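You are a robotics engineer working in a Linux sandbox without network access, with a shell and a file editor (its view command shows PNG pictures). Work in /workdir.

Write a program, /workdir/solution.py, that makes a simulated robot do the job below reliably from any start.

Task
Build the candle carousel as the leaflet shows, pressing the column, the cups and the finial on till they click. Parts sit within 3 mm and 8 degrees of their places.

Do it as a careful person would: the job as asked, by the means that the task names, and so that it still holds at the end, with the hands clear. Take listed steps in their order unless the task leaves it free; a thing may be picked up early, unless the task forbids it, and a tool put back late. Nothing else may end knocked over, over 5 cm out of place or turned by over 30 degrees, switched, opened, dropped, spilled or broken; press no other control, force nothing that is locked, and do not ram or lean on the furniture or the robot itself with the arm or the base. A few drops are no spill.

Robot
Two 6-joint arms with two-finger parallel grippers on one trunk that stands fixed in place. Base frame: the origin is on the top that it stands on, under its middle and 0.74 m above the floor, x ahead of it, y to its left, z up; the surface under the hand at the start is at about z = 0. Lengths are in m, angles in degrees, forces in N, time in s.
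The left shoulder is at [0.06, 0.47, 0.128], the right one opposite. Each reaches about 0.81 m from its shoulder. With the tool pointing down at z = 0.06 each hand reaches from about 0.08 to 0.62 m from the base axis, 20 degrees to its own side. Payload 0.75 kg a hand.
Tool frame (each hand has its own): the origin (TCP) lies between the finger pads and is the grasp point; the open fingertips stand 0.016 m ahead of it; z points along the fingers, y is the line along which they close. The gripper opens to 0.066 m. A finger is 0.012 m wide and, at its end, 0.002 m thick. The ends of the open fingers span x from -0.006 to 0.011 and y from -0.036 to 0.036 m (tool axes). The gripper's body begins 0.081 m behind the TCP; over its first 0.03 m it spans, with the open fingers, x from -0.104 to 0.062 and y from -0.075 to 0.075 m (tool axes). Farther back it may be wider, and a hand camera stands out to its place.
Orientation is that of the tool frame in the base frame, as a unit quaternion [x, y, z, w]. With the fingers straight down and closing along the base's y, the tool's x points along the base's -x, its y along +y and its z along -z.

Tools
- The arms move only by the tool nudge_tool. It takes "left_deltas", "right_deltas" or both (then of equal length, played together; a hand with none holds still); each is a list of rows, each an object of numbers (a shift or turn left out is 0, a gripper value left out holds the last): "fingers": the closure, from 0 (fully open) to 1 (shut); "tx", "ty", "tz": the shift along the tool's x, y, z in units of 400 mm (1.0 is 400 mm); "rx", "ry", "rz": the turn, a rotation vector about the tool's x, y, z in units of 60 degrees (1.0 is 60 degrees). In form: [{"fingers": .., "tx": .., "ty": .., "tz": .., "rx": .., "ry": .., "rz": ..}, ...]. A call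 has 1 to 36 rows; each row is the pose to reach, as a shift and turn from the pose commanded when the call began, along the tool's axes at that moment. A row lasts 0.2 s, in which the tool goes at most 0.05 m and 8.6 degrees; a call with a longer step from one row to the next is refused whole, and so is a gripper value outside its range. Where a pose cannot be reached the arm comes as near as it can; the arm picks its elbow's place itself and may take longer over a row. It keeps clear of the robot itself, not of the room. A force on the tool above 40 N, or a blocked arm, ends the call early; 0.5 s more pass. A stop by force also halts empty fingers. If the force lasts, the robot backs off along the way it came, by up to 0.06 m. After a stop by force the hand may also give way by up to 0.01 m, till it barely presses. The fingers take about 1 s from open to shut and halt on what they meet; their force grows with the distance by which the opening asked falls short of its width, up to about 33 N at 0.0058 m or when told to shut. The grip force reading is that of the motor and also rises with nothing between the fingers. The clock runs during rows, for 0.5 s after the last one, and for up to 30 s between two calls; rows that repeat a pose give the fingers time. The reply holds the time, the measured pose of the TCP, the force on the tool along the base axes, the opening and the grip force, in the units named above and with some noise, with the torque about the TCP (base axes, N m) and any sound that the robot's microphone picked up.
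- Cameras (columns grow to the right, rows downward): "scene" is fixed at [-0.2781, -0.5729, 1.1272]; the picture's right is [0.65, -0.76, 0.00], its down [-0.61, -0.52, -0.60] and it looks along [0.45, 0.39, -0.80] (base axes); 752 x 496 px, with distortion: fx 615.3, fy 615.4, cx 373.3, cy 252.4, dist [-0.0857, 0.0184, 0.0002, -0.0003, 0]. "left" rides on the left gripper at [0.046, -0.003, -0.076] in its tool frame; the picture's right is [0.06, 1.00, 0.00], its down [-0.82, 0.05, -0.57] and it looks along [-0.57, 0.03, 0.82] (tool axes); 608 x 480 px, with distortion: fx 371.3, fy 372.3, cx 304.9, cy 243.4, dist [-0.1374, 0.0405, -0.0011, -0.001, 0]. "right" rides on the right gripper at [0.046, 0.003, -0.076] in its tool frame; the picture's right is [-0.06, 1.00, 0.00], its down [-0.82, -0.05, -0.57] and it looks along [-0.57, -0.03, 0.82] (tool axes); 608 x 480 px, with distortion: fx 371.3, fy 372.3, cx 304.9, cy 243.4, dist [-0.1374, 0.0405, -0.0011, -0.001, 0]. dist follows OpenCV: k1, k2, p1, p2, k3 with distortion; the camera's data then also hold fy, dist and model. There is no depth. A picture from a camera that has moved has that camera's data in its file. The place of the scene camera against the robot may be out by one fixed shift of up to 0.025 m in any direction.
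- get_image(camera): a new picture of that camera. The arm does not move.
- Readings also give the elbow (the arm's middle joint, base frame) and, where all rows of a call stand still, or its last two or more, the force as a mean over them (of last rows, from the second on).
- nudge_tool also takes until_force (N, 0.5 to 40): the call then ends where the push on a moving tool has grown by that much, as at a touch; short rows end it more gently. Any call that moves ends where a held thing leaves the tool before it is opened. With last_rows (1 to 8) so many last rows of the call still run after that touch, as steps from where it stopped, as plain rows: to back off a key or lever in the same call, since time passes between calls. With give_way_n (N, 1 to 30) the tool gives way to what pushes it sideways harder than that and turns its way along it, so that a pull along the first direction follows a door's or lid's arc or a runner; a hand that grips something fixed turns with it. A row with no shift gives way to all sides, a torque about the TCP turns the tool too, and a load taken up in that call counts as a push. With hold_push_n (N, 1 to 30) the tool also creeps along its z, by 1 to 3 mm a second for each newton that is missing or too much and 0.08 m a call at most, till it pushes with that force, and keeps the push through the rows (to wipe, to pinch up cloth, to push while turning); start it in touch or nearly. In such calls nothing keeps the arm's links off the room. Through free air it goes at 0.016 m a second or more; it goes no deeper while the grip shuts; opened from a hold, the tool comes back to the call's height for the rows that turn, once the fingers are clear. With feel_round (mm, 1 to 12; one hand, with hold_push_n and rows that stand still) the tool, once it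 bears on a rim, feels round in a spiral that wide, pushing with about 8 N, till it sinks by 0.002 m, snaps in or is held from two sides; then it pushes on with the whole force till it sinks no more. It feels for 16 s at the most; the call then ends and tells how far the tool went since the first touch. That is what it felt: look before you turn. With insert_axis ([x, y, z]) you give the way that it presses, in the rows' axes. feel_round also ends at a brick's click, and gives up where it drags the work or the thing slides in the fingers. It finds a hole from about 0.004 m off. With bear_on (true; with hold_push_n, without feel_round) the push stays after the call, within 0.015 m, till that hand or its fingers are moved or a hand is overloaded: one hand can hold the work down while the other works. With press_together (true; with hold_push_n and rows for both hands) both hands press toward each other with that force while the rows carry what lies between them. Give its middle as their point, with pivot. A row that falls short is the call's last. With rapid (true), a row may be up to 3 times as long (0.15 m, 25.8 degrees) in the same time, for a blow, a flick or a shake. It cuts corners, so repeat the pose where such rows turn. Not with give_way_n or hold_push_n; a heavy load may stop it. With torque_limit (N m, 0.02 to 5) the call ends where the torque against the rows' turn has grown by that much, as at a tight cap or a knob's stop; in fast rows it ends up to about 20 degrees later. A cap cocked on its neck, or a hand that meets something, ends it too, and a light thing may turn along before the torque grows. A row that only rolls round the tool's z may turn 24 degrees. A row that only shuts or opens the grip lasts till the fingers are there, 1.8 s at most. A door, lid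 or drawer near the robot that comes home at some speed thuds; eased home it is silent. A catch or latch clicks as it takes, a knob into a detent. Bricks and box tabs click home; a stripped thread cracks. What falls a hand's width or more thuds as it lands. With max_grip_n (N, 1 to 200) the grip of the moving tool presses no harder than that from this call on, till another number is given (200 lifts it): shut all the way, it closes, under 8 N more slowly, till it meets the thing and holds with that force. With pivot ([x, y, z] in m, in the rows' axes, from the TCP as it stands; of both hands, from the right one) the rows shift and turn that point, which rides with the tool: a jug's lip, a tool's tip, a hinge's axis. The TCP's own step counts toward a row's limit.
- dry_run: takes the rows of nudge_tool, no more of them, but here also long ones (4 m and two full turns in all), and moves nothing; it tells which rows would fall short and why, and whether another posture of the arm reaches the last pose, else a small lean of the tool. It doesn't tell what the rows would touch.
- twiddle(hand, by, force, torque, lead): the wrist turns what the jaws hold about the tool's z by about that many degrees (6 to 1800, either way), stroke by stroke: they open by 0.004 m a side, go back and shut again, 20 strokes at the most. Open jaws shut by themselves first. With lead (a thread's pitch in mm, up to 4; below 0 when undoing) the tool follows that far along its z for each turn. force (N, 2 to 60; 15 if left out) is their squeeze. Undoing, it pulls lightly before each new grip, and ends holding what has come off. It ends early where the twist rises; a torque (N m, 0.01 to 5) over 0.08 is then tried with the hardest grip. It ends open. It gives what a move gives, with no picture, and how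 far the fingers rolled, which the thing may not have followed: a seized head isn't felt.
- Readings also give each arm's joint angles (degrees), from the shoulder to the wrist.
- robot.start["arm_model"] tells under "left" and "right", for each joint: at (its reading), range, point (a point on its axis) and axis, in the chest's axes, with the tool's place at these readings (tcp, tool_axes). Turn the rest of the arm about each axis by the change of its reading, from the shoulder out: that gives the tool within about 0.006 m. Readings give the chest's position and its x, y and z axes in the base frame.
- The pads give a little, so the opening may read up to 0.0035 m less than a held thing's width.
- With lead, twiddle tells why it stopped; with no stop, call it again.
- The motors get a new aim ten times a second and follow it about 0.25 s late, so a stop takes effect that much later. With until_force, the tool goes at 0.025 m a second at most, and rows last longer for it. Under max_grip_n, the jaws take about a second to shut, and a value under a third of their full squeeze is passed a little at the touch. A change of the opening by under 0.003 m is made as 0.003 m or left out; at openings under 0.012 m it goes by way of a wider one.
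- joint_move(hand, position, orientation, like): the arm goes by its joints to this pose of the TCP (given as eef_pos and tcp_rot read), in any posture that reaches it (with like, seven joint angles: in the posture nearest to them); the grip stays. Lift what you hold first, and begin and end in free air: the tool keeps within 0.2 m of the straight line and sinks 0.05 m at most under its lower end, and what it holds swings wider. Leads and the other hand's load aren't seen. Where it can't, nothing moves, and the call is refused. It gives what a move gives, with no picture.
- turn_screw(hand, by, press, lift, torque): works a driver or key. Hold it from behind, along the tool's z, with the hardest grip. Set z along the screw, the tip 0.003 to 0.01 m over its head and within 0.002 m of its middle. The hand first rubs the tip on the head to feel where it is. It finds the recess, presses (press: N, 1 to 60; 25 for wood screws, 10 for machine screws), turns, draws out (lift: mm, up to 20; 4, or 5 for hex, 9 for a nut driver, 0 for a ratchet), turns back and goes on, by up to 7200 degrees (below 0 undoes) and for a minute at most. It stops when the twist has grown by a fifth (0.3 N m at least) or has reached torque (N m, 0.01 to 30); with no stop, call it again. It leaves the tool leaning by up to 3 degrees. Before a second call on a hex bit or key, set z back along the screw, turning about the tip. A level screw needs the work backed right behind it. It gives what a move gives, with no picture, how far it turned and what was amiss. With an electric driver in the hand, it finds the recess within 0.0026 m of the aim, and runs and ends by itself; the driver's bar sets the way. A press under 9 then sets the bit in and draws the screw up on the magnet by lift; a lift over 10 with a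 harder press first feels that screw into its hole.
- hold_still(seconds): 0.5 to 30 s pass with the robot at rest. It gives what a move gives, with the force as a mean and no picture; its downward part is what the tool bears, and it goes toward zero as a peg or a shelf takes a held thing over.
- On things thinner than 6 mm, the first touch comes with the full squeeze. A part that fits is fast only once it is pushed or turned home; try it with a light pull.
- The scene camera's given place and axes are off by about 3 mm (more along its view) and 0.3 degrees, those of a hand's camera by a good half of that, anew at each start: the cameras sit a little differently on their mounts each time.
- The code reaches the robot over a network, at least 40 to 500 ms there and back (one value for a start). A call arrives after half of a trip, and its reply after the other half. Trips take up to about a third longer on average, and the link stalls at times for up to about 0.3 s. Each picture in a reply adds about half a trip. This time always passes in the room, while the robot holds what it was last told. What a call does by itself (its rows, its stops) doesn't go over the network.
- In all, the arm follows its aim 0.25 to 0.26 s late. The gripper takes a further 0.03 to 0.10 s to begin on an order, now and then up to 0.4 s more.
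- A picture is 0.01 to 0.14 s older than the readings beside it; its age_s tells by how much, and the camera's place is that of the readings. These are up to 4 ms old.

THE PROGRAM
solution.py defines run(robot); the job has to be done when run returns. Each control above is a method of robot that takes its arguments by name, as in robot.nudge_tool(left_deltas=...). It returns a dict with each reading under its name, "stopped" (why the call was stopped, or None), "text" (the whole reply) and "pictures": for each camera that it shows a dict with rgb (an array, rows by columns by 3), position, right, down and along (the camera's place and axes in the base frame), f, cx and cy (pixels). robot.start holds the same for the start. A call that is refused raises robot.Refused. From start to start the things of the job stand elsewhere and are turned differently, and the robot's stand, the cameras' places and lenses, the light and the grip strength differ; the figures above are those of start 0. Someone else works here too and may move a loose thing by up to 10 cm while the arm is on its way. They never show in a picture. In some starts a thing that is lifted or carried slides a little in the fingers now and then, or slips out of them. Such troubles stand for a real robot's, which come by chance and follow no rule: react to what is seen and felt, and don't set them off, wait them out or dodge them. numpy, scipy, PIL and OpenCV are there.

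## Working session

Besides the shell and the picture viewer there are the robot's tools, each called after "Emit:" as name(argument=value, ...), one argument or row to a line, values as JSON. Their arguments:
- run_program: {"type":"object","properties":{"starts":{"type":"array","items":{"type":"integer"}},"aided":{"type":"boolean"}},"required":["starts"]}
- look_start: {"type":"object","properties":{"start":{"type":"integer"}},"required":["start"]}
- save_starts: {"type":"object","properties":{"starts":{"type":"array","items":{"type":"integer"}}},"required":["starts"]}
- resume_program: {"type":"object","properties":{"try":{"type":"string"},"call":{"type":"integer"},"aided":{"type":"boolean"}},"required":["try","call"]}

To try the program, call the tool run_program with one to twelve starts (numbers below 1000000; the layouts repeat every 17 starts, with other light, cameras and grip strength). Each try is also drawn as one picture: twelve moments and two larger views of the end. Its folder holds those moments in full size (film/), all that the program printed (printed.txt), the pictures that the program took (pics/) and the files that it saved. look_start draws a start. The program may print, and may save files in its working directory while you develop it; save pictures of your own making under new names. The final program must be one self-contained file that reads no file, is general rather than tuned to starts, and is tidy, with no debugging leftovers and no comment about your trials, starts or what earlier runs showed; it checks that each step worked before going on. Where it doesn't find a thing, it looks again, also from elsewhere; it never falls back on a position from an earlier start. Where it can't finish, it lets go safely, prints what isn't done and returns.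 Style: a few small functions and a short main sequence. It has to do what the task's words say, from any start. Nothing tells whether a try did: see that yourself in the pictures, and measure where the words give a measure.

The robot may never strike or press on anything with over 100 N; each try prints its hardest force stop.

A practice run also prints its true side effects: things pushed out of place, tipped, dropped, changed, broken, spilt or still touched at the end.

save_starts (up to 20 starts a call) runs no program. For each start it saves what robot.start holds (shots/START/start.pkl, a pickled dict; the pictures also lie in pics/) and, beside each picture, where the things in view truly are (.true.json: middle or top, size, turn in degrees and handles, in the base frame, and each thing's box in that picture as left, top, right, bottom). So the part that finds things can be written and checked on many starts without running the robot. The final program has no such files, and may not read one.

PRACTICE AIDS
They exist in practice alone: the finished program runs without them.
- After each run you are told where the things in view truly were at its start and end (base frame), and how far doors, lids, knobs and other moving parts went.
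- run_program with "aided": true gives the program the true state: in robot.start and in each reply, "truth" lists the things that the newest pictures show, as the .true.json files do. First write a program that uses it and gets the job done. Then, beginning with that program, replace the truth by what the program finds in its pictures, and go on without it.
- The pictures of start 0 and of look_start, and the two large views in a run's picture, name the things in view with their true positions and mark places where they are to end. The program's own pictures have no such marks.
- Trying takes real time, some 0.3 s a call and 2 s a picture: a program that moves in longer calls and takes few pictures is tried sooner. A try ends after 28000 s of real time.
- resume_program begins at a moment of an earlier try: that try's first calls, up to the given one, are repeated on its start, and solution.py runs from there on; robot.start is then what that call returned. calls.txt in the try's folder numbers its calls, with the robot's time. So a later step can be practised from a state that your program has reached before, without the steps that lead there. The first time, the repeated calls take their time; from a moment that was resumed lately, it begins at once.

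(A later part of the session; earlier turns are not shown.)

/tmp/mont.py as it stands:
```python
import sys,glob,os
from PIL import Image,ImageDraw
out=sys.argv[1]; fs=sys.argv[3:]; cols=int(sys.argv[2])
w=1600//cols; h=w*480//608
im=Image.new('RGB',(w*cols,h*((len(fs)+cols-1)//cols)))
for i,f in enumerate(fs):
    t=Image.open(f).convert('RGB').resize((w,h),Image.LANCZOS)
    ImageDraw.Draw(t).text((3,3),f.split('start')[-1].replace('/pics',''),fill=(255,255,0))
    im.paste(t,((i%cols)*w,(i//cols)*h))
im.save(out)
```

View /tmp/last.png

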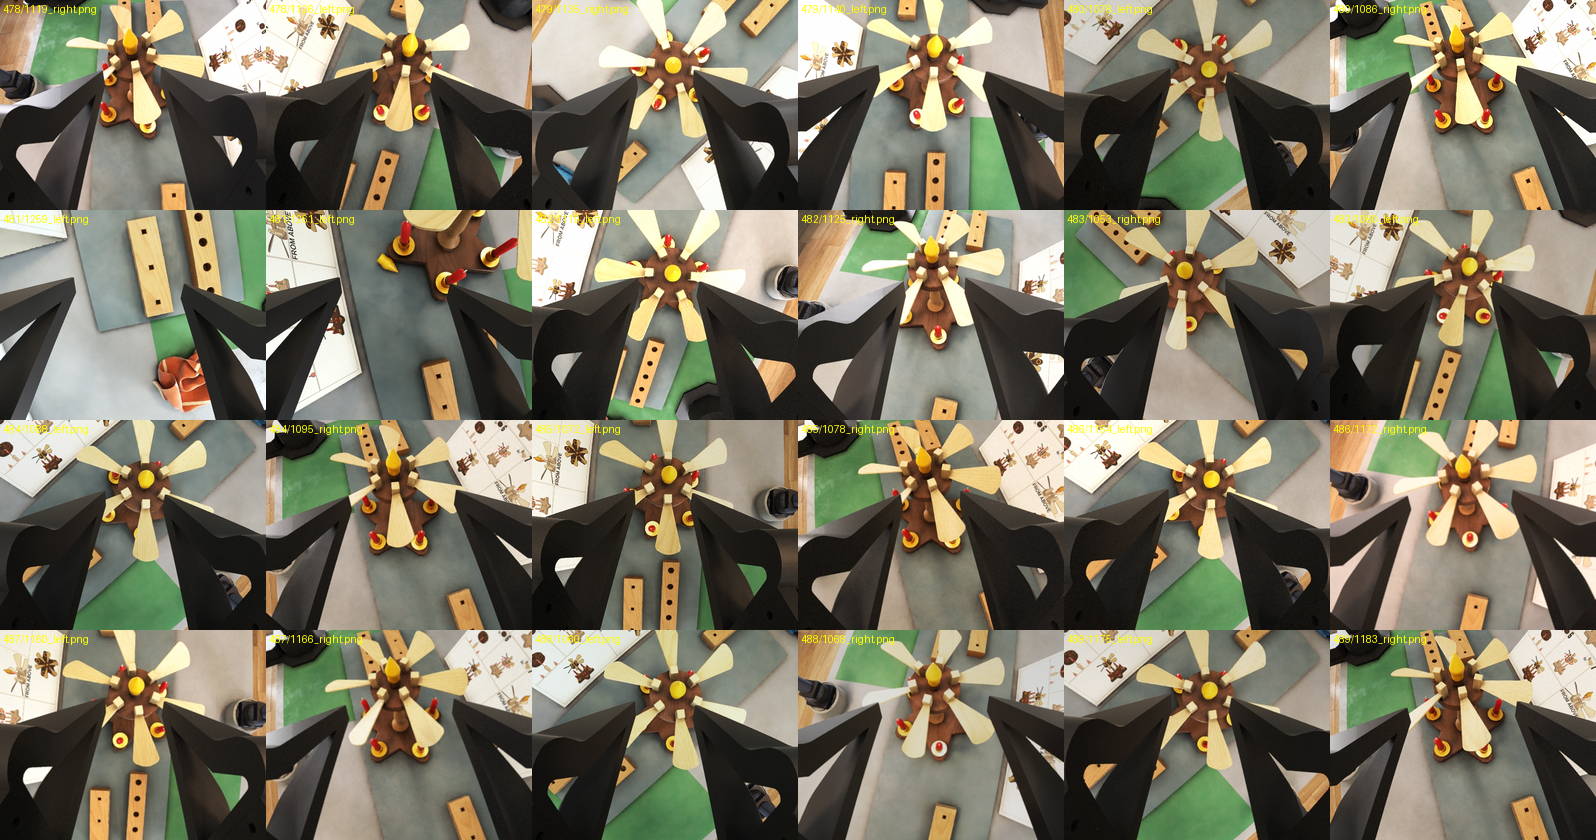

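View /tmp/f481.png

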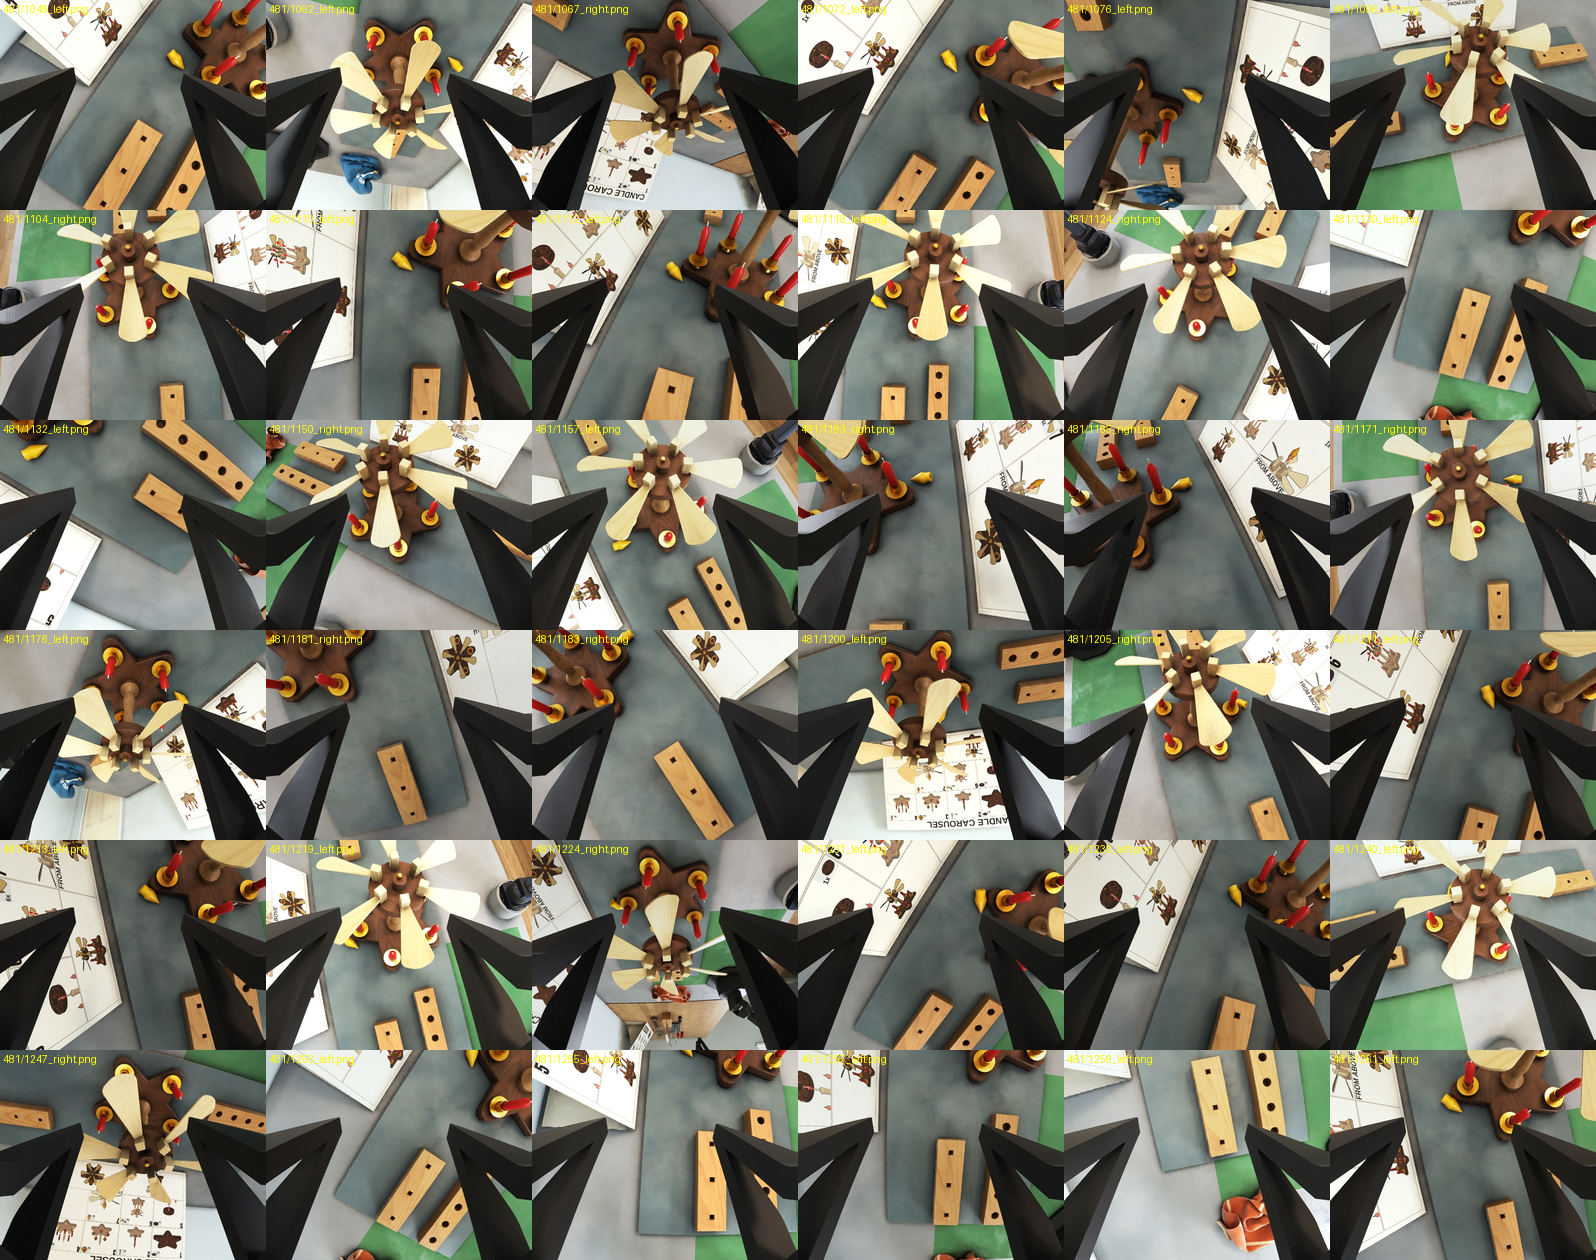

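```bash
cd /workdir; srt(){ ls $1/pics/*.png | awk -F/ '{n=$NF; sub(/_.*/,"",n); print n+0, $0}' | sort -n | cut -d' ' -f2; }
srt runs/042_start481 | sed 's/.*\///' | tr '\n' ' '; python /tmp/mont.py /tmp/g481.png 5 $(srt runs/042_start481 | head -25)
python /tmp/mont.py /tmp/h481.png 5 $(srt runs/042_start481 | tail -54 | head -20)
```

```text
000_left.png 000_right.png 000_scene.png 008_left.png 016_left.png 018_left.png 020_left.png 023_left.png 025_left.png 028_left.png 030_left.png 033_left.png 037_left.png 039_left.png 042_left.png 044_left.png 053_right.png 055_right.png 058_right.png 060_right.png 064_right.png 068_right.png 071_right.png 075_right.png 077_right.png 079_right.png 082_right.png 084_right.png 091_left.png 097_left.png 100_left.png 104_left.png 106_left.png 109_left.png 112_left.png 118_right.png 121_right.png 125_right.png 127_right.png 130_right.png 135_right.png 138_right.png 146_right.png 150_right.png 154_right.png 182_right.png 189_left.png 192_left.png 200_left.png 203_left.png 218_left.png 225_right.png 229_right.png 234_right.png 236_right.png 239_right.png 263_right.png 269_right.png 272_right.png 277_right.png 280_right.png 284_right.png 308_right.png 315_left.png 318_left.png 323_left.png 326_left.png 329_left.png 355_left.png 361_right.png 364_right.png 371_right.png 373_right.png 377_right.png 403_right.png 407_right.png 410_right.png 414_right.png 418_right.png 421_right.png 445_right.png 449_right.png 452_right.png 459_right.png 460_right.png 462_right.png 465_right.png 485_right.png 492_left.png 495_left.png 502_left.png 503_left.png 506_left.png 509_left.png 533_left.png 537_left.png 540_left.png 546_left.png 547_left.png 551_left.png 554_left.png 578_left.png 584_left.png 587_left.png 592_left.png 593_left.png 596_left.png 599_left.png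 624_left.png 628_left.png 631_left.png 638_left.png 639_left.png 643_left.png 646_left.png 670_left.png 677_right.png 680_right.png 687_right.png 690_right.png 694_right.png 724_right.png 729_right.png 732_right.png 738_right.png 739_right.png 743_right.png 746_right.png 765_right.png 769_right.png 773_right.png 780_right.png 781_right.png 784_right.png 787_right.png 805_right.png 828_right.png 831_right.png 834_right.png 840_right.png 841_right.png 843_right.png 846_right.png 871_right.png 877_left.png 880_left.png 887_left.png 888_left.png 890_left.png 893_left.png 913_left.png 917_left.png 920_left.png 926_left.png 927_left.png 932_left.png 935_left.png 958_left.png 962_left.png 973_left.png 979_left.png 982_left.png 991_left.png 992_left.png 995_left.png 998_left.png 1023_left.png 1027_left.png 1034_left.png 1040_right.png 1046_left.png 1048_left.png 1062_left.png 1067_right.png 1072_left.png 1076_left.png 1096_left.png 1104_right.png 1110_left.png 1112_left.png 1118_left.png 1124_right.png 1130_left.png 1132_left.png 1150_right.png 1157_left.png 1163_right.png 1165_right.png 1171_right.png 1176_left.png 1181_right.png 1183_right.png 1200_left.png 1205_right.png 1211_left.png 1213_left.png 1219_left.png 1224_right.png 1231_left.png 1233_left.png 1240_left.png 1247_right.png 1253_left.png 1255_left.png 1257_left.png 1259_left.png 1261_left.png 
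```

View /tmp/g481.png

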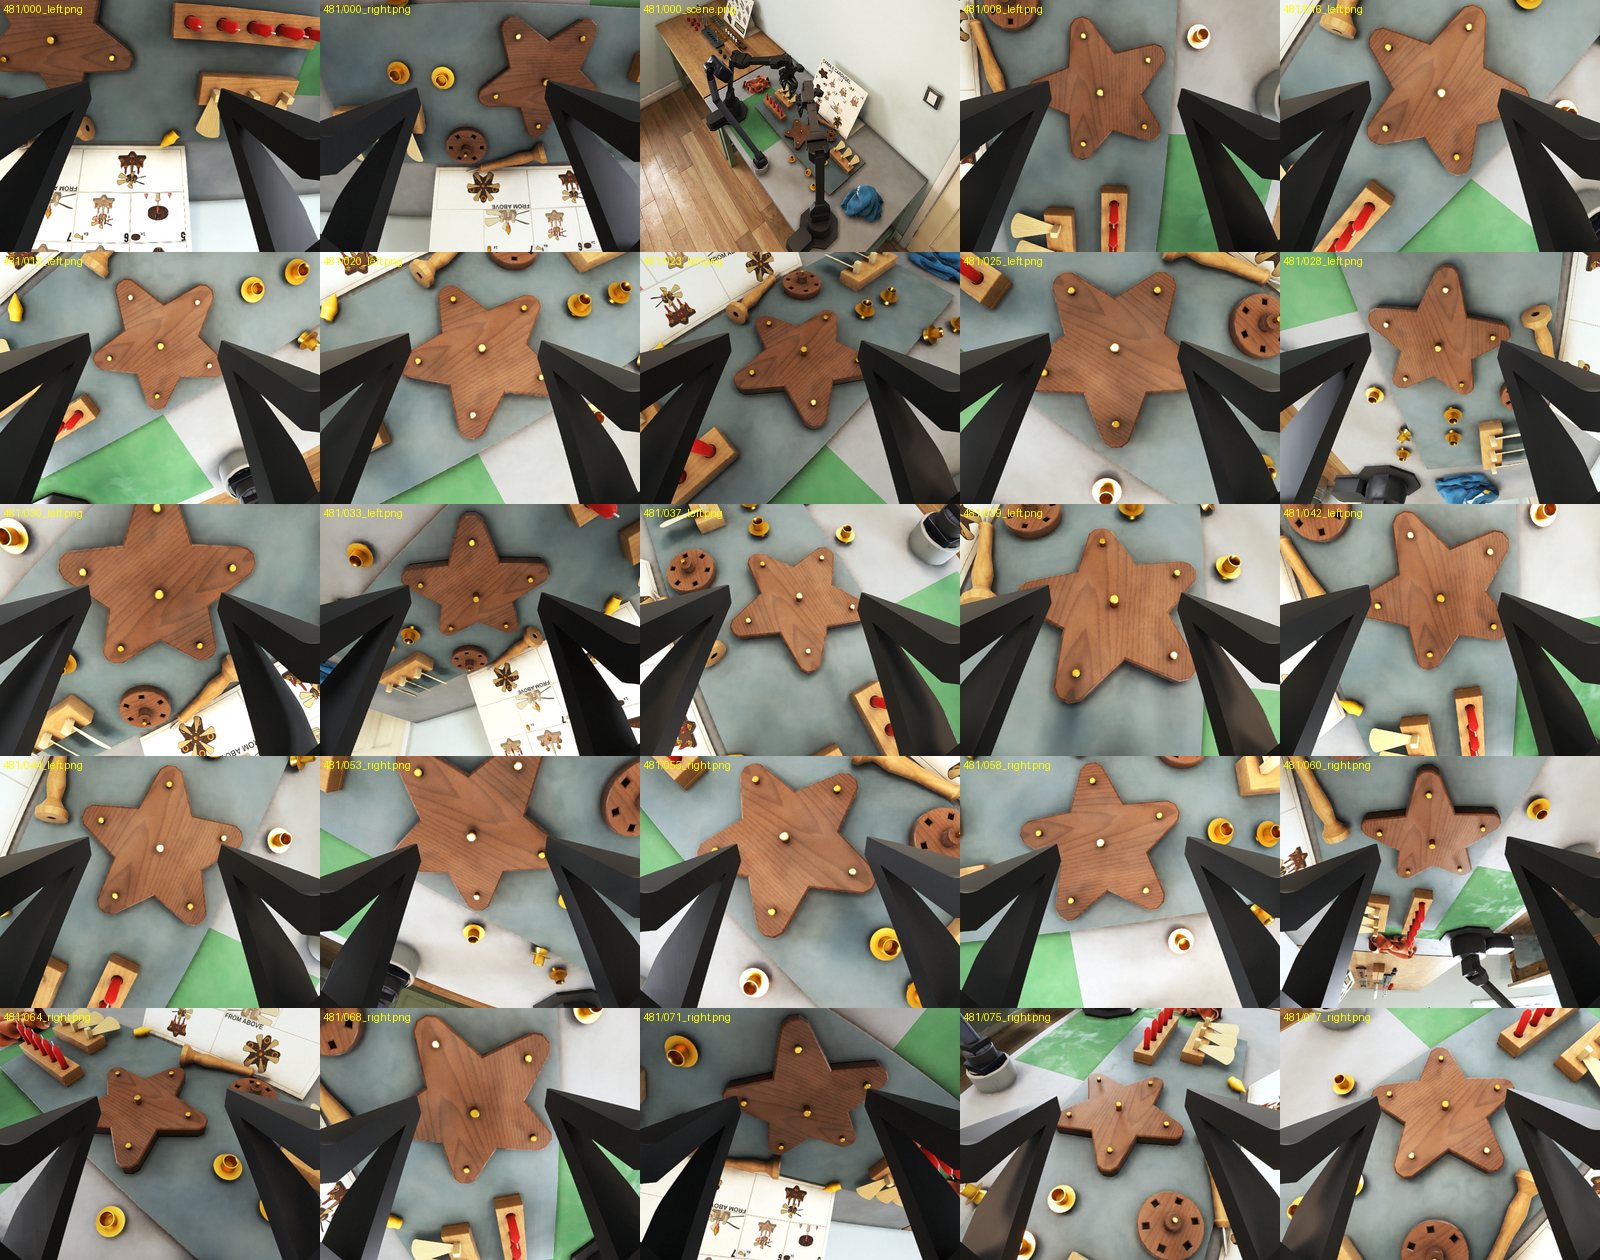

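View /tmp/h481.png

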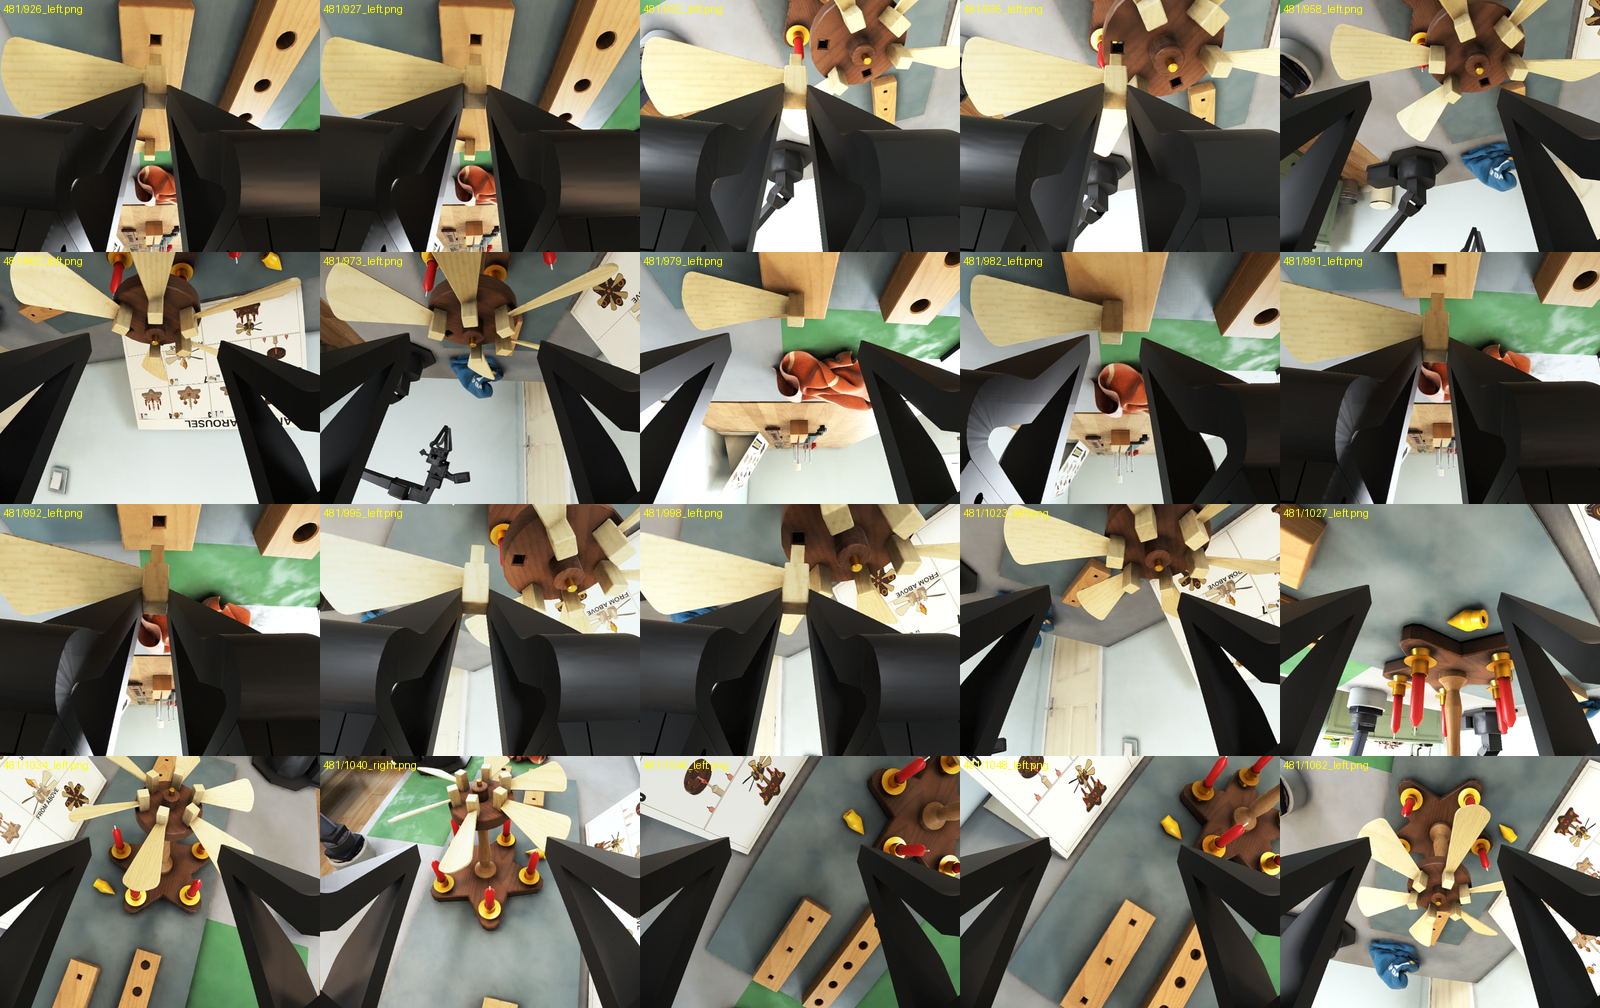

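```bash
cd /workdir/src; wc -l p*.py; cat p7.py
```

```text
   328 p1.py
    99 p2.py
    85 p2a.py
   270 p3.py
   213 p3_old.py
   181 p4.py
   407 p5.py
   406 p5_old.py
   220 p5_v2.py
   425 p6.py
   252 p6_v2.py
   153 p7.py
    13 pk.py
    11 plot.py
  3063 total


# ------------------------------------------------------------------ the job

PATIENCE = 10       # setbacks in a row after which the work is given up


def prepare(shop):
    """Calibrates the arms and finds the star base and the parts."""
    high = shop.lookout()
    for arm in shop.arms:
        travel(arm, high, PARKED)
    shop.star.pose = calibrate(shop.arms, high, shop.stumbles)
    shop.built, shop.kit, shop.trouble_spot = [shop.star], shop.star.pose[:2, 3], None
    search(shop)
    shop.racks = racks_under(shop.loose)
    shop.slots = slots_under(shop.loose)
    say(show(shop.star.pose), {kind.name: shop.missing(kind) for kind in STOCK}, [arm.jaws[:3, 3] / MM for arm in shop.arms])


def back_off(shop, arm):
    """Takes the arm out of the work; it keeps its load unless that is lost or has clicked home."""
    shop.trouble_spot = arm.tool()[:3, 3]
    if arm.load:
        arm.set_opening(0)
        if arm.clicked and HANDLING[arm.load.kind].clicks:
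            seats = [seat for seat in shop.free(sum(shop.steps, [])) if seat.kind is arm.load.kind]
            shop.built.append(min(seats, key=lambda seat: norm(seat.middle() - shop.trouble_spot)))
            let_go(arm, shop.relief(shop.built[-1:]))
        elif not has_load(arm):
            arm.set_opening(HANDLING[arm.load.kind].width + SLACK / 2)
            arm.load = None
    for up, back in [(LIFT, 0), (LIFT, 0.02)] if arm.load else [(0, 0.03), (LIFT, 0)]:
        if not shop.relief().clears(apply(arm.tool(), fingers_and(arm.load, arm.read("opening"))), 2 * ROOMY):
            with contextlib.suppress(Setback):
                arm.glide(shift(z=up) @ arm.tool() @ shift(z=-back), 0.25)
    travel(arm, shop.relief(), PARKED)
    if not arm.load:
        arm.set_opening(0.066)


def find_star(shop, views):
    """Measures the star base where it was, or else where it has been moved to."""
    with contextlib.suppress(Setback):
        return refit_host(shop, shop.star, views)
    found = [sighting for view in views for sighting in sightings(view, STAR, STAR.rests, BOARD)]
    for pose in confirmed(views, STAR, found):
        yaw = heading(shop.star.pose[:, 0])
        shop.star.pose = shift(*pose[:2, 3], BOARD) @ turn("z", yaw + wrap(heading(pose[:, 0]) - yaw, 72))
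        return refit_host(shop, shop.star, views)
    raise Setback("the star base is not to be seen")


def inspect(shop):
    """Looks at the carousel from both sides and notes what sits on it."""
    top = max(part.skin()[:, 2].max() for part in shop.built)
    point = np.r_[shop.star.pose[:2, 3], max(0.04, top - 0.1)]
    sides = (1, -1) if shop.busy is shop.arms[0] else (-1, 1)
    views = [shop.look(point + [0, 0.02 * side, 0], 2 * shop.stumbles + (side < 0), side) for side in sides]
    find_star(shop, views)
    for hub in [part for part in shop.built if part.kind is HUB]:
        with contextlib.suppress(Setback):
            refit_host(shop, hub, views)
    for seats in shop.steps:
        for seat in seats:
            bare = not any(part.host is seat for part in shop.built)
            if bare and not (seat in shop.built and HANDLING[seat.kind].clicks):
                examine(shop, seat, views, 10 * MM)
        if shop.free(seats):
            break


def advance(shop, seats):
    """Makes the next move toward filling these seats."""
    if seats[0].kind is VANE and len(seats) < STOCK[VANE] and (angle := fan_turn(shop, seats)):
        return turn_fan(shop, seats[0].host, angle)
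    for arm in shop.arms:
        if arm.load:
            shop.use(arm)
            own = [seat for seat in seats if seat.kind is arm.load.kind and shop.stumbles % 3]
            return deliver(shop, arm, own + shop.stands(arm.load.kind) * (shop.stumbles < 6))
    for finial in shop.due(FINIAL):
        if seats[0].kind is FINIAL and sits_in(seats[0], finial.pose, 8 * MM):
            return press_finial(shop, finial, seats[0])
    if planned := next_move(shop, seats):
        return move(shop, *planned)
    stray = max(shop.due(seats[0].kind), key=lambda part: tilt(part.pose))
    if planned := stray.kind is VANE and best_pull(shop, stray, seats):
        pull_out(shop, stray, *planned)
    else:
        shove(shop, stray)
    raise Setback(f"a {stray.kind.name} lay where no hand could take it")


def build(shop):
    """Works through the leaflet's steps from where the work stands, and checks the result."""
    for seats in shop.steps:
        if shop.free(seats) and seats[0].kind in (CUP, CANDLE, HUB) and not any(arm.load for arm in shop.arms):
            for early in finial_moves(shop):
                move(shop, *early)
        for _ in range(4 * len(seats) + 4):
            if count := len(shop.free(seats)):
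                advance(shop, shop.free(seats))
                shop.stumbles *= len(shop.free(seats)) == count
                checkpoint(shop)
        if shop.free(seats):
            raise Setback(f"the moves do not bring the {seats[0].kind.name} to its seat")
    inspect(shop)
    if shop.free(sum(shop.steps, [])):
        raise Setback("a part has left its seat")


def take_stock(shop):
    """Finds out how things stand, at the start or after a setback."""
    if not shop.built:
        return prepare(shop)
    if shop.busy:
        back_off(shop, shop.busy)
    inspect(shop)
    search(shop)
    for seat, part in itertools.product(shop.free(shop.steps[2]), shop.loose):
        if part.kind is CANDLE and seat.host in shop.built and sits_in(seat, part.pose, 4 * MM):
            shop.loose.remove(part)
            shop.built.append(seat)
            raise Setback("a candle that was missed stands in its cup after all")


def finish(shop, troubles):
    """Sets down what is still held, takes the hands clear and tells what is not done."""
    for arm in shop.arms:
        for _ in range(3):
            with contextlib.suppress(*troubles):
                shop.use(arm)
                back_off(shop, arm)
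                if not arm.load:
                    break
                deliver(shop, arm, [])
    undone = [seat.kind.name for seat in shop.free(sum(shop.steps, []))]
    print("Not fitted: " + ", ".join(undone) if undone else "The carousel is built.")


def run(robot):
    shop, troubles = Workshop(robot), (Setback, robot.Refused, ValueError, cv2.error)
    while shop.stumbles < PATIENCE:
        try:
            take_stock(shop)
            build(shop)
            break
        except troubles as trouble:
            print("Setback:", trouble)
            say("SETBACK", trouble)
            shop.stumbles += 1
    finish(shop, troubles)
```

```bash
cd /workdir/src; cat p5.py
```

```text
# ------------------------------------------------------------ the workshop

STOCK = {COLUMN: 1, CUP: 5, CANDLE: 5, HUB: 1, VANE: 6, FINIAL: 1}
BOARD_EDGES, LEAFLET = (-0.122, 0.2), 0.213     # along x from the star's place on the board
RACK_TOP = 0.0407                               # height of the slots in the vanes' racks
DROOP = 2.6                                     # how far a vane hangs in its hole, and the hub tips under a push


class Part:
    """A part or the seat for one; with a host, it moves along with that."""

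    def __init__(self, kind, offset, host=None):
        self.kind, self.offset, self.host = kind, offset, host

    @property
    def pose(self):
        return self.host.pose @ self.offset if self.host else self.offset

    @pose.setter
    def pose(self, pose):
        self.offset = inv(self.host.pose) @ pose if self.host else pose

    def middle(self):
        return apply(self.pose, [self.kind.middle])[0]

    def pieces(self):
        return placed(self.pose, self.kind.pieces + self.kind.bright)

    def skin(self):
        return apply(self.pose, self.kind.skin)

    def floor(self):
        """The height that the fingers have to keep clear of; by a thin vane they may graze the table."""
        return min(BOARD, self.skin()[:, 2].min()) - 3.2 * MM * (self.kind is VANE)

    def is_racked(self):
        return self.kind in (CANDLE, VANE) and tilt(self.pose) < 20

    def rides_on(self, other):
        return self is other or (self.host is not None and self.host.rides_on(other))


def leaflet_steps(star):
    """The seats on the star base, step by step."""
    column = Part(COLUMN, shift(z=0.022), star)
    cups = [Part(CUP, shift(*top[:2], 0.022), star) for top in PIN_TOPS[1:]]
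    hub = Part(HUB, shift(z=0.152), column)
    return [[column], cups, [Part(CANDLE, shift(z=0.0135), cup) for cup in cups], [hub],
            [Part(VANE, hole @ turn("y", DROOP), hub) for hole in HUB_HOLES], [Part(FINIAL, shift(z=0.034), hub)]]


def loose_part(kind, pose):
    """A part at this pose; a round one is turned so that its y axis is level."""
    levelled = shift(*pose[:3, 3]) @ turn("z", heading(pose[:, 2])) @ turn("y", tilt(pose))
    return Part(kind, pose if kind.period else levelled)


def racks_under(parts):
    """The racks that hold the rows of standing candles and vanes."""
    racks = []
    for one, other in itertools.combinations([part for part in parts if part.is_racked()], 2):
        along = (other.pose - one.pose)[:2, 3]
        if one.kind is other.kind and norm(along) < 0.07:
            corners = box((-24, norm(along) / MM + 24), (-24, 24), (0, 38))
            racks.append(apply(shift(*one.pose[:2, 3]) @ turn("z", heading(along)), corners))
    return racks


def slots_under(parts):
    """The rack slots that hold the standing vanes."""
    return [Part(SLOT, shift(*part.pose[:2, 3], RACK_TOP) @ turn("z", heading(part.pose[:, 0])))
            for part in parts if part.kind is VANE and part.is_racked()]


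class Workshop:
    """The two arms and all that is known of the things on the table."""

    def __init__(self, robot):
        self.arms, self.busy = [Arm(robot, "left"), Arm(robot, "right")], None
        self.star = Part(STAR, np.eye(4))
        self.steps = leaflet_steps(self.star)
        self.loose, self.built, self.racks, self.slots = [], [], [], []
        self.kit = np.array([0.26, 0])      # where the star stood at first
        self.trouble_spot, self.stumbles, self.dice = None, 0, np.random.default_rng(0)

    def pieces(self, without=()):
        parts = [part for part in self.loose + self.built if part not in without]
        return self.racks + [piece for part in parts for piece in part.pieces()]

    def relief(self, without=(), floor=BOARD):
        return Relief(self.pieces(without), floor, self.kit[0] + LEAFLET)

    def lookout(self):
        """A relief that leaves room for things which are not known, or not where they were."""
        towers = [ring(0.05, part.skin()[:, 2].max(), 12) + [*part.middle()[:2], 0] for part in self.built]
        return Relief(towers + self.pieces(), 0.11, self.kit[0] + LEAFLET)

    def use(self, arm):
        """Parks the other arm, so that only one at a time is over the work."""
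        if self.busy not in (arm, None):
            travel(self.busy, self.relief(), PARKED)
            arm.aim_known = False       # a stop of one arm shifts the aims of both
        self.busy = arm

    def look(self, point, skip=0, side=None):
        """Takes a picture of a point with an empty hand, by preference the one on that side."""
        arm = min(self.arms, key=lambda arm: (arm.load is not None, arm.sign * (side or point[1])))
        self.use(arm)
        return look_at(arm, self.lookout(), point, 0.3, skip)

    def missing(self, kind):
        return STOCK[kind] - sum(part.kind is kind for part in self.loose + self.built + [
            arm.load for arm in self.arms if arm.load])

    def free(self, seats):
        return [seat for seat in seats if seat not in self.built]

    def stands(self, kind):
        """The empty rack slots, in which a vane can stand upright to be gripped anew."""
        return [Part(VANE, turn("z", yaw) @ turn("y", DROOP), slot) for yaw in (0, 180) for slot in self.slots
                if kind is VANE and all(norm((slot.pose - part.pose)[:3, 3]) > 0.015 for part in self.loose)]

    def due(self, kind):
        """The loose parts to go on with: those that lie amiss on the star base come first, and so do the vanes
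        for the arm with the longer way, which needs room in the fan."""
        parts, (x, y) = [part for part in self.loose if part.kind is kind], self.star.pose[:2, 3]
        amiss = [part for part in parts if norm(part.pose[:2, 3] - [x, y]) < 0.1 and part.pose[2, 3] > 0.028]
        far = [part for part in parts if kind is VANE and (part.pose[1, 3] - y) * y < 0 and part.is_racked()]
        return (amiss or far or parts) if self.stumbles % 3 < 2 else parts


def search_spots(shop):
    """Points to look at and from which side, those round the place of the last trouble first."""
    spots = [np.array([x, shop.kit[1] + y, 0.03]) for y in (0.07, 0.2, 0.33, -0.07, -0.2, -0.33, -0.44)
             for x in shop.kit[0] + np.array([-0.09, 0.11])]
    if shop.trouble_spot is not None:
        near = np.r_[shop.trouble_spot[:2], 0.03]
        yield from [(near, 0), (near, 3)]
        spots.sort(key=lambda spot: norm(spot - near))
    for skip, spot in itertools.product(range(3), spots):
        yield spot + [0.02 * skip, 0.04 * (skip % 2), 0], skip


def search(shop):
    """Looks over the table, from other sides if need be, till no part is missing."""
    views, found, known = [], {kind: [] for kind in STOCK if shop.missing(kind)}, list(shop.loose)
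    for spot, skip in search_spots(shop):
        if len(views) != 1 and not any(shop.missing(kind) for kind in found):
            return
        with contextlib.suppress(Setback):
            views.append(shop.look(spot, skip, -spot[1] if skip == 2 else None))
            views[-1].shades = range(1 + skip % 2)
            for piece in sum([part.pieces() for part in known + shop.built[1:]], shop.racks if skip % 2 else []):
                views[-1].hide(piece)
            shop.loose = list(known)
            for kind in found:
                found[kind] += sightings(views[-1], kind, kind.rests)
                for floor in (0.009, 0.035) if skip or shop.trouble_spot is not None else ():
                    found[kind] += sightings(views[-1], kind, kind.tumbles + kind.teeters, floor)
                for part in [loose_part(kind, pose) for pose in confirmed(views, kind, found[kind])]:
                    if shop.missing(kind) and part.middle()[0] < shop.kit[0] + LEAFLET + 0.02 and all(
                            norm(part.middle() - other.middle()) > 0.02 for other in shop.loose + shop.built[1:]):
                        shop.loose.append(part)
            say("search", spot, skip, [kind.name for kind in found if shop.missing(kind)], [show(p.pose) for p in shop.loose[len(known):]] if known else "")


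# ------------------------------------------------------------ choosing moves

@dataclass
class Handling:
    """How a kind of part is taken and fitted."""
    holds: tuple        # millimetres along its axis where the pads take it, and ahead of the tool's origin
    width: float        # its thickness there
    leans: tuple        # angles between the fingers and its axis at which it can be fitted, the best first
    entry: float        # how far above its seat it first touches
    inside: float       # and below which it has surely found its hole
    pushes: tuple       # newtons that are added to the touch: outside the hole and in it
    clicks: bool = False


LEANS = (0, -15, 15, -30, 30, -45, 45, -60, 60)
HANDLING = {
    COLUMN: Handling(((80, 7), (88, 7), (80, 10), (92, 10), (68, 10), (105, 10)), 0.018,
                     (-60, -52, -68, -45, -76, -85), 0.014, 0.01, (5, 45), True),
    CUP: Handling(((24, 9), (5, 10)), 0.0214, LEANS[:7], 0.008, 0.0079, (10, 45), True),
    CANDLE: Handling(((50, 8), (50, 15)), 0.014, LEANS, 0.0155, 0.01, (2.5, 5)),
    HUB: Handling(((28, 9),), 0.018, LEANS[:7], 0.028, 0.02, (2.5, 7.5)),
    VANE: Handling(((19.5, 11), (19, 15), (21.5, 12), (-9.5, 14.5)), 0.011,
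                   LEANS + (-68, 68, -75, 75), 0.016, 0.0105, (2.5, 7.5)),
    FINIAL: Handling(((18.2, 10),), 0.022, LEANS + (-52, 52, -68, 68), 0.008, 0.0045, (2.5, 2.5), True),
}
PAD, CAMERA = np.array([0.0028, 0, 0.011]), np.array([0.046, 0, -0.076])    # in the tool frame
SLACK, STAND_OFF, LIFT = 0.014, 0.055, 0.04
HANDY = 4       # the cost below which a move is made at once,
REGRIP = 20     # that of one more stop on the way,
UNFIT = 100     # and that of a grip in which a part cannot be fitted


def fingers_fit(kind, tool):
    points = apply(tool, np.concatenate(both_fingers(skin([FINGER], 2 * MM), HANDLING[kind].width + 3 * MM)))
    hulls = [ConvexHull(piece).equations for piece in kind.pieces]
    return all((points @ hull[:, :3].T + hull[:, 3]).max(1).min() > 0 for hull in hulls)


@functools.cache
def grips(kind):
    """Tool poses in a part's frame, by hold and lean, then by turns that look the same, then by the others.

    Their ranks are worse where the camera looks along the part's axis or a vane's blade hides its peg."""
    how, tools, ranks = HANDLING[kind], [], []
    spins = np.arange(0, 360, 90 if kind is VANE else 15).reshape(int(360 / (kind.period or 15)), -1)
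    for (number, (height, depth)), lean in itertools.product(enumerate(how.holds), {*how.leans, *range(-165, 181, 15)}):
        tools.append(shift(z=height * MM) @ pointing_down(spins, lean) @ shift(-PAD[0], 0, -depth * MM))
        x, y, z = apply(tools[-1][0], [CAMERA])[:, 0].T
        blind = np.clip(1.5 - np.hypot(x, y) / abs(z) / 0.25, 0, 1)
        rank = 0.15 * number + (0.1 * how.leans.index(lean) if lean in how.leans and height > 0 else UNFIT)
        rank += 3 * np.maximum(blind, x > 0.01) if kind is VANE else 0.7 * blind
        ranks.append(np.where([fingers_fit(kind, tool) for tool in tools[-1][0]], rank, np.inf))
    usable = np.isfinite(ranks).any(1)
    return np.array(tools)[usable], np.array(ranks)[usable]


def awkwardness(arm, relief, kind, tools, slack=SLACK, margin=TIGHT):
    """What it costs to take or leave a part with each of these tool poses; infinite if it cannot be done."""
    shape, tools, opening = tools.shape[:-2], tools.reshape(-1, 4, 4), HANDLING[kind].width + slack
    joints = arm.solve(tools)
    usable, room = abs(tools[:, 2, 1]) < 0.35, np.full(joints.shape, np.inf)
    for poses in (tools, tools @ shift(z=-0.02), tools @ shift(z=-STAND_OFF), shift(z=LIFT) @ tools):
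        angles = arm.solve(poses)
        usable[usable] = relief.admits(arm, angles[usable], opening, margin)
        usable &= abs(angles - joints).max(1) < 40
        room = np.minimum(room, np.minimum(angles - JOINT_RANGE[0], JOINT_RANGE[1] - angles))
    costs = np.maximum(0, 1 - room / [10, 10, 20, 60, 20, 15]) ** 2 @ [1, 1, 2.5, 1, 1, 1] + 6 * abs(tools[:, 2, 1])
    costs += 2 * (room.min(1) < 4)
    for more, cost in [(4 * MM, 0.8), (8 * MM, 0.4)]:
        costs[usable] += cost * ~relief.admits(arm, arm.solve(shift(z=more) @ tools[usable]), opening, more)
    return np.where(usable, costs, np.inf).reshape(shape)


def grip_costs(shop, part, gone=None):
    """The awkwardness of every grip on a part, for both arms; after setbacks, tight ones and chance come in."""
    relief, tools = shop.relief([part, gone], part.floor()), part.pose @ grips(part.kind)[0]
    costs = np.array([awkwardness(arm, relief, part.kind, tools) for arm in shop.arms])
    if shop.stumbles and part in shop.loose:
        tight = [awkwardness(arm, relief, part.kind, tools, SLACK / 2, 0) for arm in shop.arms]
        costs = np.minimum(costs, np.add(tight, HANDY))
    return costs + 0.6 * max(shop.stumbles - 1, 0) * shop.dice.random(costs.shape)


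def placing_costs(shop, arm, place):
    """The awkwardness of leaving the load at a place as it is held, for its turns that look the same; and those."""
    spins = turn("z", np.arange(0, 360, place.kind.period or 5))
    relief, tools = shop.relief(floor=place.floor()), place.pose @ spins @ inv(arm.load.pose)
    return np.minimum(awkwardness(arm, relief, place.kind, tools),
                      awkwardness(arm, relief, place.kind, tools, SLACK / 3, 0) + 1), spins


def best_move(kind, taking, leaving, fitting=True):
    """The cost, arm number and grip of the handiest way to bring a part from one place to another."""
    tools, ranks = grips(kind)
    ranks = np.where(np.isfinite(ranks) & (not fitting), 0, np.where(ranks < UNFIT, ranks, np.inf))
    costs = taking + (leaving.min(2) + ranks)[:, :, None]
    best = np.unravel_index(costs.argmin(), costs.shape)
    return costs[best], best[0], tools[best[1:]]


def resting_places(shop, part):
    """Free places on the board where a part could be laid down, in random order but the roomy ones first."""
    kind, relief = part.kind, shop.relief([part], 0)
    for margin in [2 * ROOMY] * 1200 + [ROOMY] * (6000 if kind is COLUMN else 600):
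        x, y, yaw = shop.dice.uniform([BOARD_EDGES[0], -0.3, 0], [BOARD_EDGES[1], 0.3, 360])
        rest = kind.tumbles[shop.dice.integers(len(kind.tumbles))]
        place = loose_part(kind, shift(*shop.kit + [x, y], BOARD) @ at_rest(kind, rest, yaw))
        span = place.skin()[:, 0] - shop.kit[0]
        if (BOARD_EDGES[0] + margin < span.min() and span.max() < BOARD_EDGES[1] - margin
                and relief.under(place.skin(), margin).max() < 0.005):
            yield place


def detour(shop, later, part, seat, to_beat):
    """The first move of the best way to a part's seat that leads over places where it is gripped anew.

    later is the workshop as it will be when the part goes on. Gives the place, the arm's number and the grip."""
    kind, taking, leaving = part.kind, grip_costs(shop, part), grip_costs(later, seat, part)
    places = itertools.chain(shop.stands(kind), resting_places(later, part)) if np.isfinite(taking).any() else ()
    moves, stops, firsts, rests = [], [], [], []
    for place in itertools.islice(places, 120):
        costs, fitting = grip_costs(later, place, part), place.host is not None
        first, *move = best_move(kind, taking, costs if later is shop else grip_costs(shop, place, part), fitting)
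        moves.append((place, *move))
        stops.append((costs, fitting))
        firsts.append(first + 3 * norm(place.middle() - part.middle()) + (not fitting))
        rests.append(best_move(kind, costs, leaving)[0])
        if np.sum(np.add(firsts, rests) < REGRIP) > 11:
            break
    if min(np.add(firsts, rests), default=0) > REGRIP and to_beat > REGRIP:
        hops = np.array([[best_move(kind, one, *other)[0] + REGRIP for other in stops] for one, _ in stops])
        for _ in range(3):
            rests = np.minimum(rests, (hops + rests).min(1))
    totals = np.add(firsts, rests)
    say("detour", min(totals, default=np.inf), to_beat, len(totals))
    return moves[totals.argmin()] if min(totals, default=np.inf) < to_beat else None


def next_move(shop, seats):
    """Picks a loose part, where it goes, the arm's number and the grip; the hardest move comes first.

    Gives None if the parts lie so that no hand can bring one there."""
    kind = seats[0].kind
    parts = shop.due(kind)
    if not parts:
        raise Setback(f"no {kind.name} is to be seen")
    taking = [grip_costs(shop, part) for part in parts]
    leaving = [grip_costs(shop, seat, parts[0] if len(parts) == 1 else None) for seat in seats]
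    moves = [[best_move(kind, one, other) for other in leaving] for one in taking]
    costs = np.minimum([[move[0] for move in row] for row in moves], UNFIT)
    pairs = zip(*linear_sum_assignment(costs))
    for p, s in sorted(pairs, key=lambda pair: (kind is VANE and costs[pair] > HANDY, -costs[pair])):
        if move := costs[p, s] > HANDY and detour(shop, shop, parts[p], seats[s], costs[p, s] + 1):
            return parts[p], *move
        if costs[p, s] < UNFIT:
            return parts[p], seats[s], *moves[p][s][1:]
    if not shop.stumbles or np.isinf(leaving).all():
        raise Setback(f"no hand can bring a {kind.name} to its seat")


def best_shove(shop, part):
    """The arm and its tool poses before and after a push that brings a part to where it is easier to take."""
    points, slack, options = part.skin(), -HANDLING[part.kind].width, [(UNFIT, None, None, None)]
    middle = (part.middle() + apply(part.pose, [[0, 0, HANDLING[part.kind].holds[0][0] * MM]])[0]) / 2
    low, before, after = points[:, 2].min(), shop.relief(floor=part.floor()), shop.relief([part], part.floor())
    postures = pointing_down(*np.mgrid[0:360:30, -60:61:15].reshape(2, -1)) @ shift(-PAD[0], 0, -0.016)
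    for bearing, length in shop.dice.uniform([0, 0.025], [360, 0.1], (50, 2)):
        way = turn("z", bearing)[:3, :3]
        along, across, _ = ((points - middle) @ way).T
        start, goal = middle + way[:, 0] * (along[abs(across) < 0.012].min() - SLACK), shift(*way[:, 0] * length)
        swept = np.concatenate(np.linspace(points, apply(goal, points), 5)[1:])
        meets_board = low < BOARD / 2 and swept[:, 0].max() > shop.kit[0] + BOARD_EDGES[0] and way[0, 0] > -0.2
        if meets_board or np.ptp(along) > np.ptp(across) + 0.04 or after.under(swept, 0).max() > low + 5 * MM:
            continue
        tools = shift(*start[:2], low + 6 * MM) @ postures
        ends = goal @ shift(*way[:, 0] * SLACK) @ tools
        then = min(grip_costs(shop, Part(part.kind, goal @ part.pose), part).min() + 20 * length, REGRIP)
        for arm in shop.arms:
            costs = awkwardness(arm, before, part.kind, tools, slack) + awkwardness(arm, after, part.kind, ends, slack)
            options.append((costs.min() + then, arm, tools[costs.argmin()], ends[costs.argmin()]))
    return min(options, key=lambda option: option[0])[1:]


def blade_pinches(rolls, yaws):
    """Tool poses in a vane's frame that pinch its blade, by hold and approach, then by these turns askew."""
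    holds = np.array([shift(x * MM, 0, 0.0076) @ turn("x", 30) for x in (38, 50, 62, 74)])
    squares = turn("z", np.r_[-60:61:15, 120:241:15]) @ turn("x", [[90], [-90]]) @ shift(*-PAD)
    skews = turn("x", rolls) @ turn("y", yaws)
    return (holds[:, None, None] @ skews @ squares.reshape(-1, 1, 4, 4)).reshape(-1, len(skews), 4, 4)


def best_pull(shop, vane, seats):
    """How to lift a lying vane into the open by its blade, or None.

    Gives the arm, its grip, the vane's pose in the hand once the pads have squared it, and the last tool pose."""
    rolls, yaws = np.mgrid[-30:31:15, -20:21:10].reshape(2, -1)
    pinches, relief, options = blade_pinches(rolls, yaws), shop.relief([vane], vane.floor()), [(UNFIT, None)]
    leaving = np.min([grip_costs(shop, seat, vane) for seat in seats + shop.stands(VANE)], axis=0)
    for arm in shop.arms:
        taking = awkwardness(arm, relief, VANE, vane.pose @ pinches) + abs(yaws) / 20
        usable, taking = pinches[np.isfinite(taking).any(1)], taking[np.isfinite(taking).any(1)]
        for place in itertools.islice(resting_places(shop, vane), 300 * bool(len(usable))):
            ends = shift(z=8 * MM) @ place.pose @ usable[:, yaws == 0]
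            costs = taking.min(1, keepdims=True) + awkwardness(arm, relief, VANE, ends)
            hold, roll = np.unravel_index(costs.argmin(), costs.shape)
            if np.isfinite(costs.min()):
                onward = grip_costs(shop, place, vane)
                then = min(best_move(VANE, onward, leaving)[0], REGRIP + onward.min())
                grip, held = usable[hold, taking[hold].argmin()], inv(usable[hold, len(yaws) // 2])
                options.append((costs.min() + then, (arm, grip, held, ends[hold, roll])))
    return min(options, key=lambda option: option[0])[1]


def finial_moves(shop):
    """A move that brings the finial to a handier place, if the fan or the leaflet would be in the way later."""
    *steps, vanes, (seat,) = shop.steps
    later, between = copy.copy(shop), [Part(VANE, turn("z", 30) @ vane.offset, vane.host) for vane in vanes]
    later.built = [shop.star] + sum(steps, vanes) + between
    for part in shop.due(FINIAL):
        cost = best_move(FINIAL, grip_costs(later, part), grip_costs(later, seat))[0]
        if move := cost > HANDY and detour(shop, later, part, seat, min(cost + 1, REGRIP)):
            yield part, *move


def fan_turn(shop, seats):
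    """By how much the hub has to be turned for a vane to go in handily."""
    hub, offset, costs = seats[0].host, seats[0].host.offset, {}
    holding = [arm for arm in shop.arms if arm.load and arm.load.kind is VANE]
    taking = [grip_costs(shop, part) for part in shop.due(VANE) if not holding]
    for angle in sorted(range(-180, 180, 15), key=abs):
        hub.offset = offset @ turn("z", angle)
        leaving = np.min([grip_costs(shop, seat) for seat in seats], axis=0) if taking else None
        costs[angle] = min([best_move(VANE, one, leaving)[0] for one in taking] + [UNFIT] + [
            placing_costs(shop, arm, seat)[0].min() for arm in holding for seat in seats])
        if costs[0] < HANDY:
            break
    hub.offset = offset
    risks = {angle: min(max(costs.get(wrap(angle + step), 0) for step in (-15, 15)), 10) for angle in costs}
    return min(costs, key=lambda angle: costs[angle] + abs(angle) / 90 + bool(angle) * 0.3 * risks[angle])
```

```bash
cd /workdir; P=runs/042_start481/pics; python /tmp/mont.py /tmp/g481.png 5 $(for n in 091_left 097_left 100_left 104_left 106_left 109_left 112_left 182_right 189_left 192_left 200_left 203_left 218_left 315_left 355_left 492_left 533_left 670_left 724_right 877_left; do echo $P/$n.png; done)
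```

```text
(no output)
```

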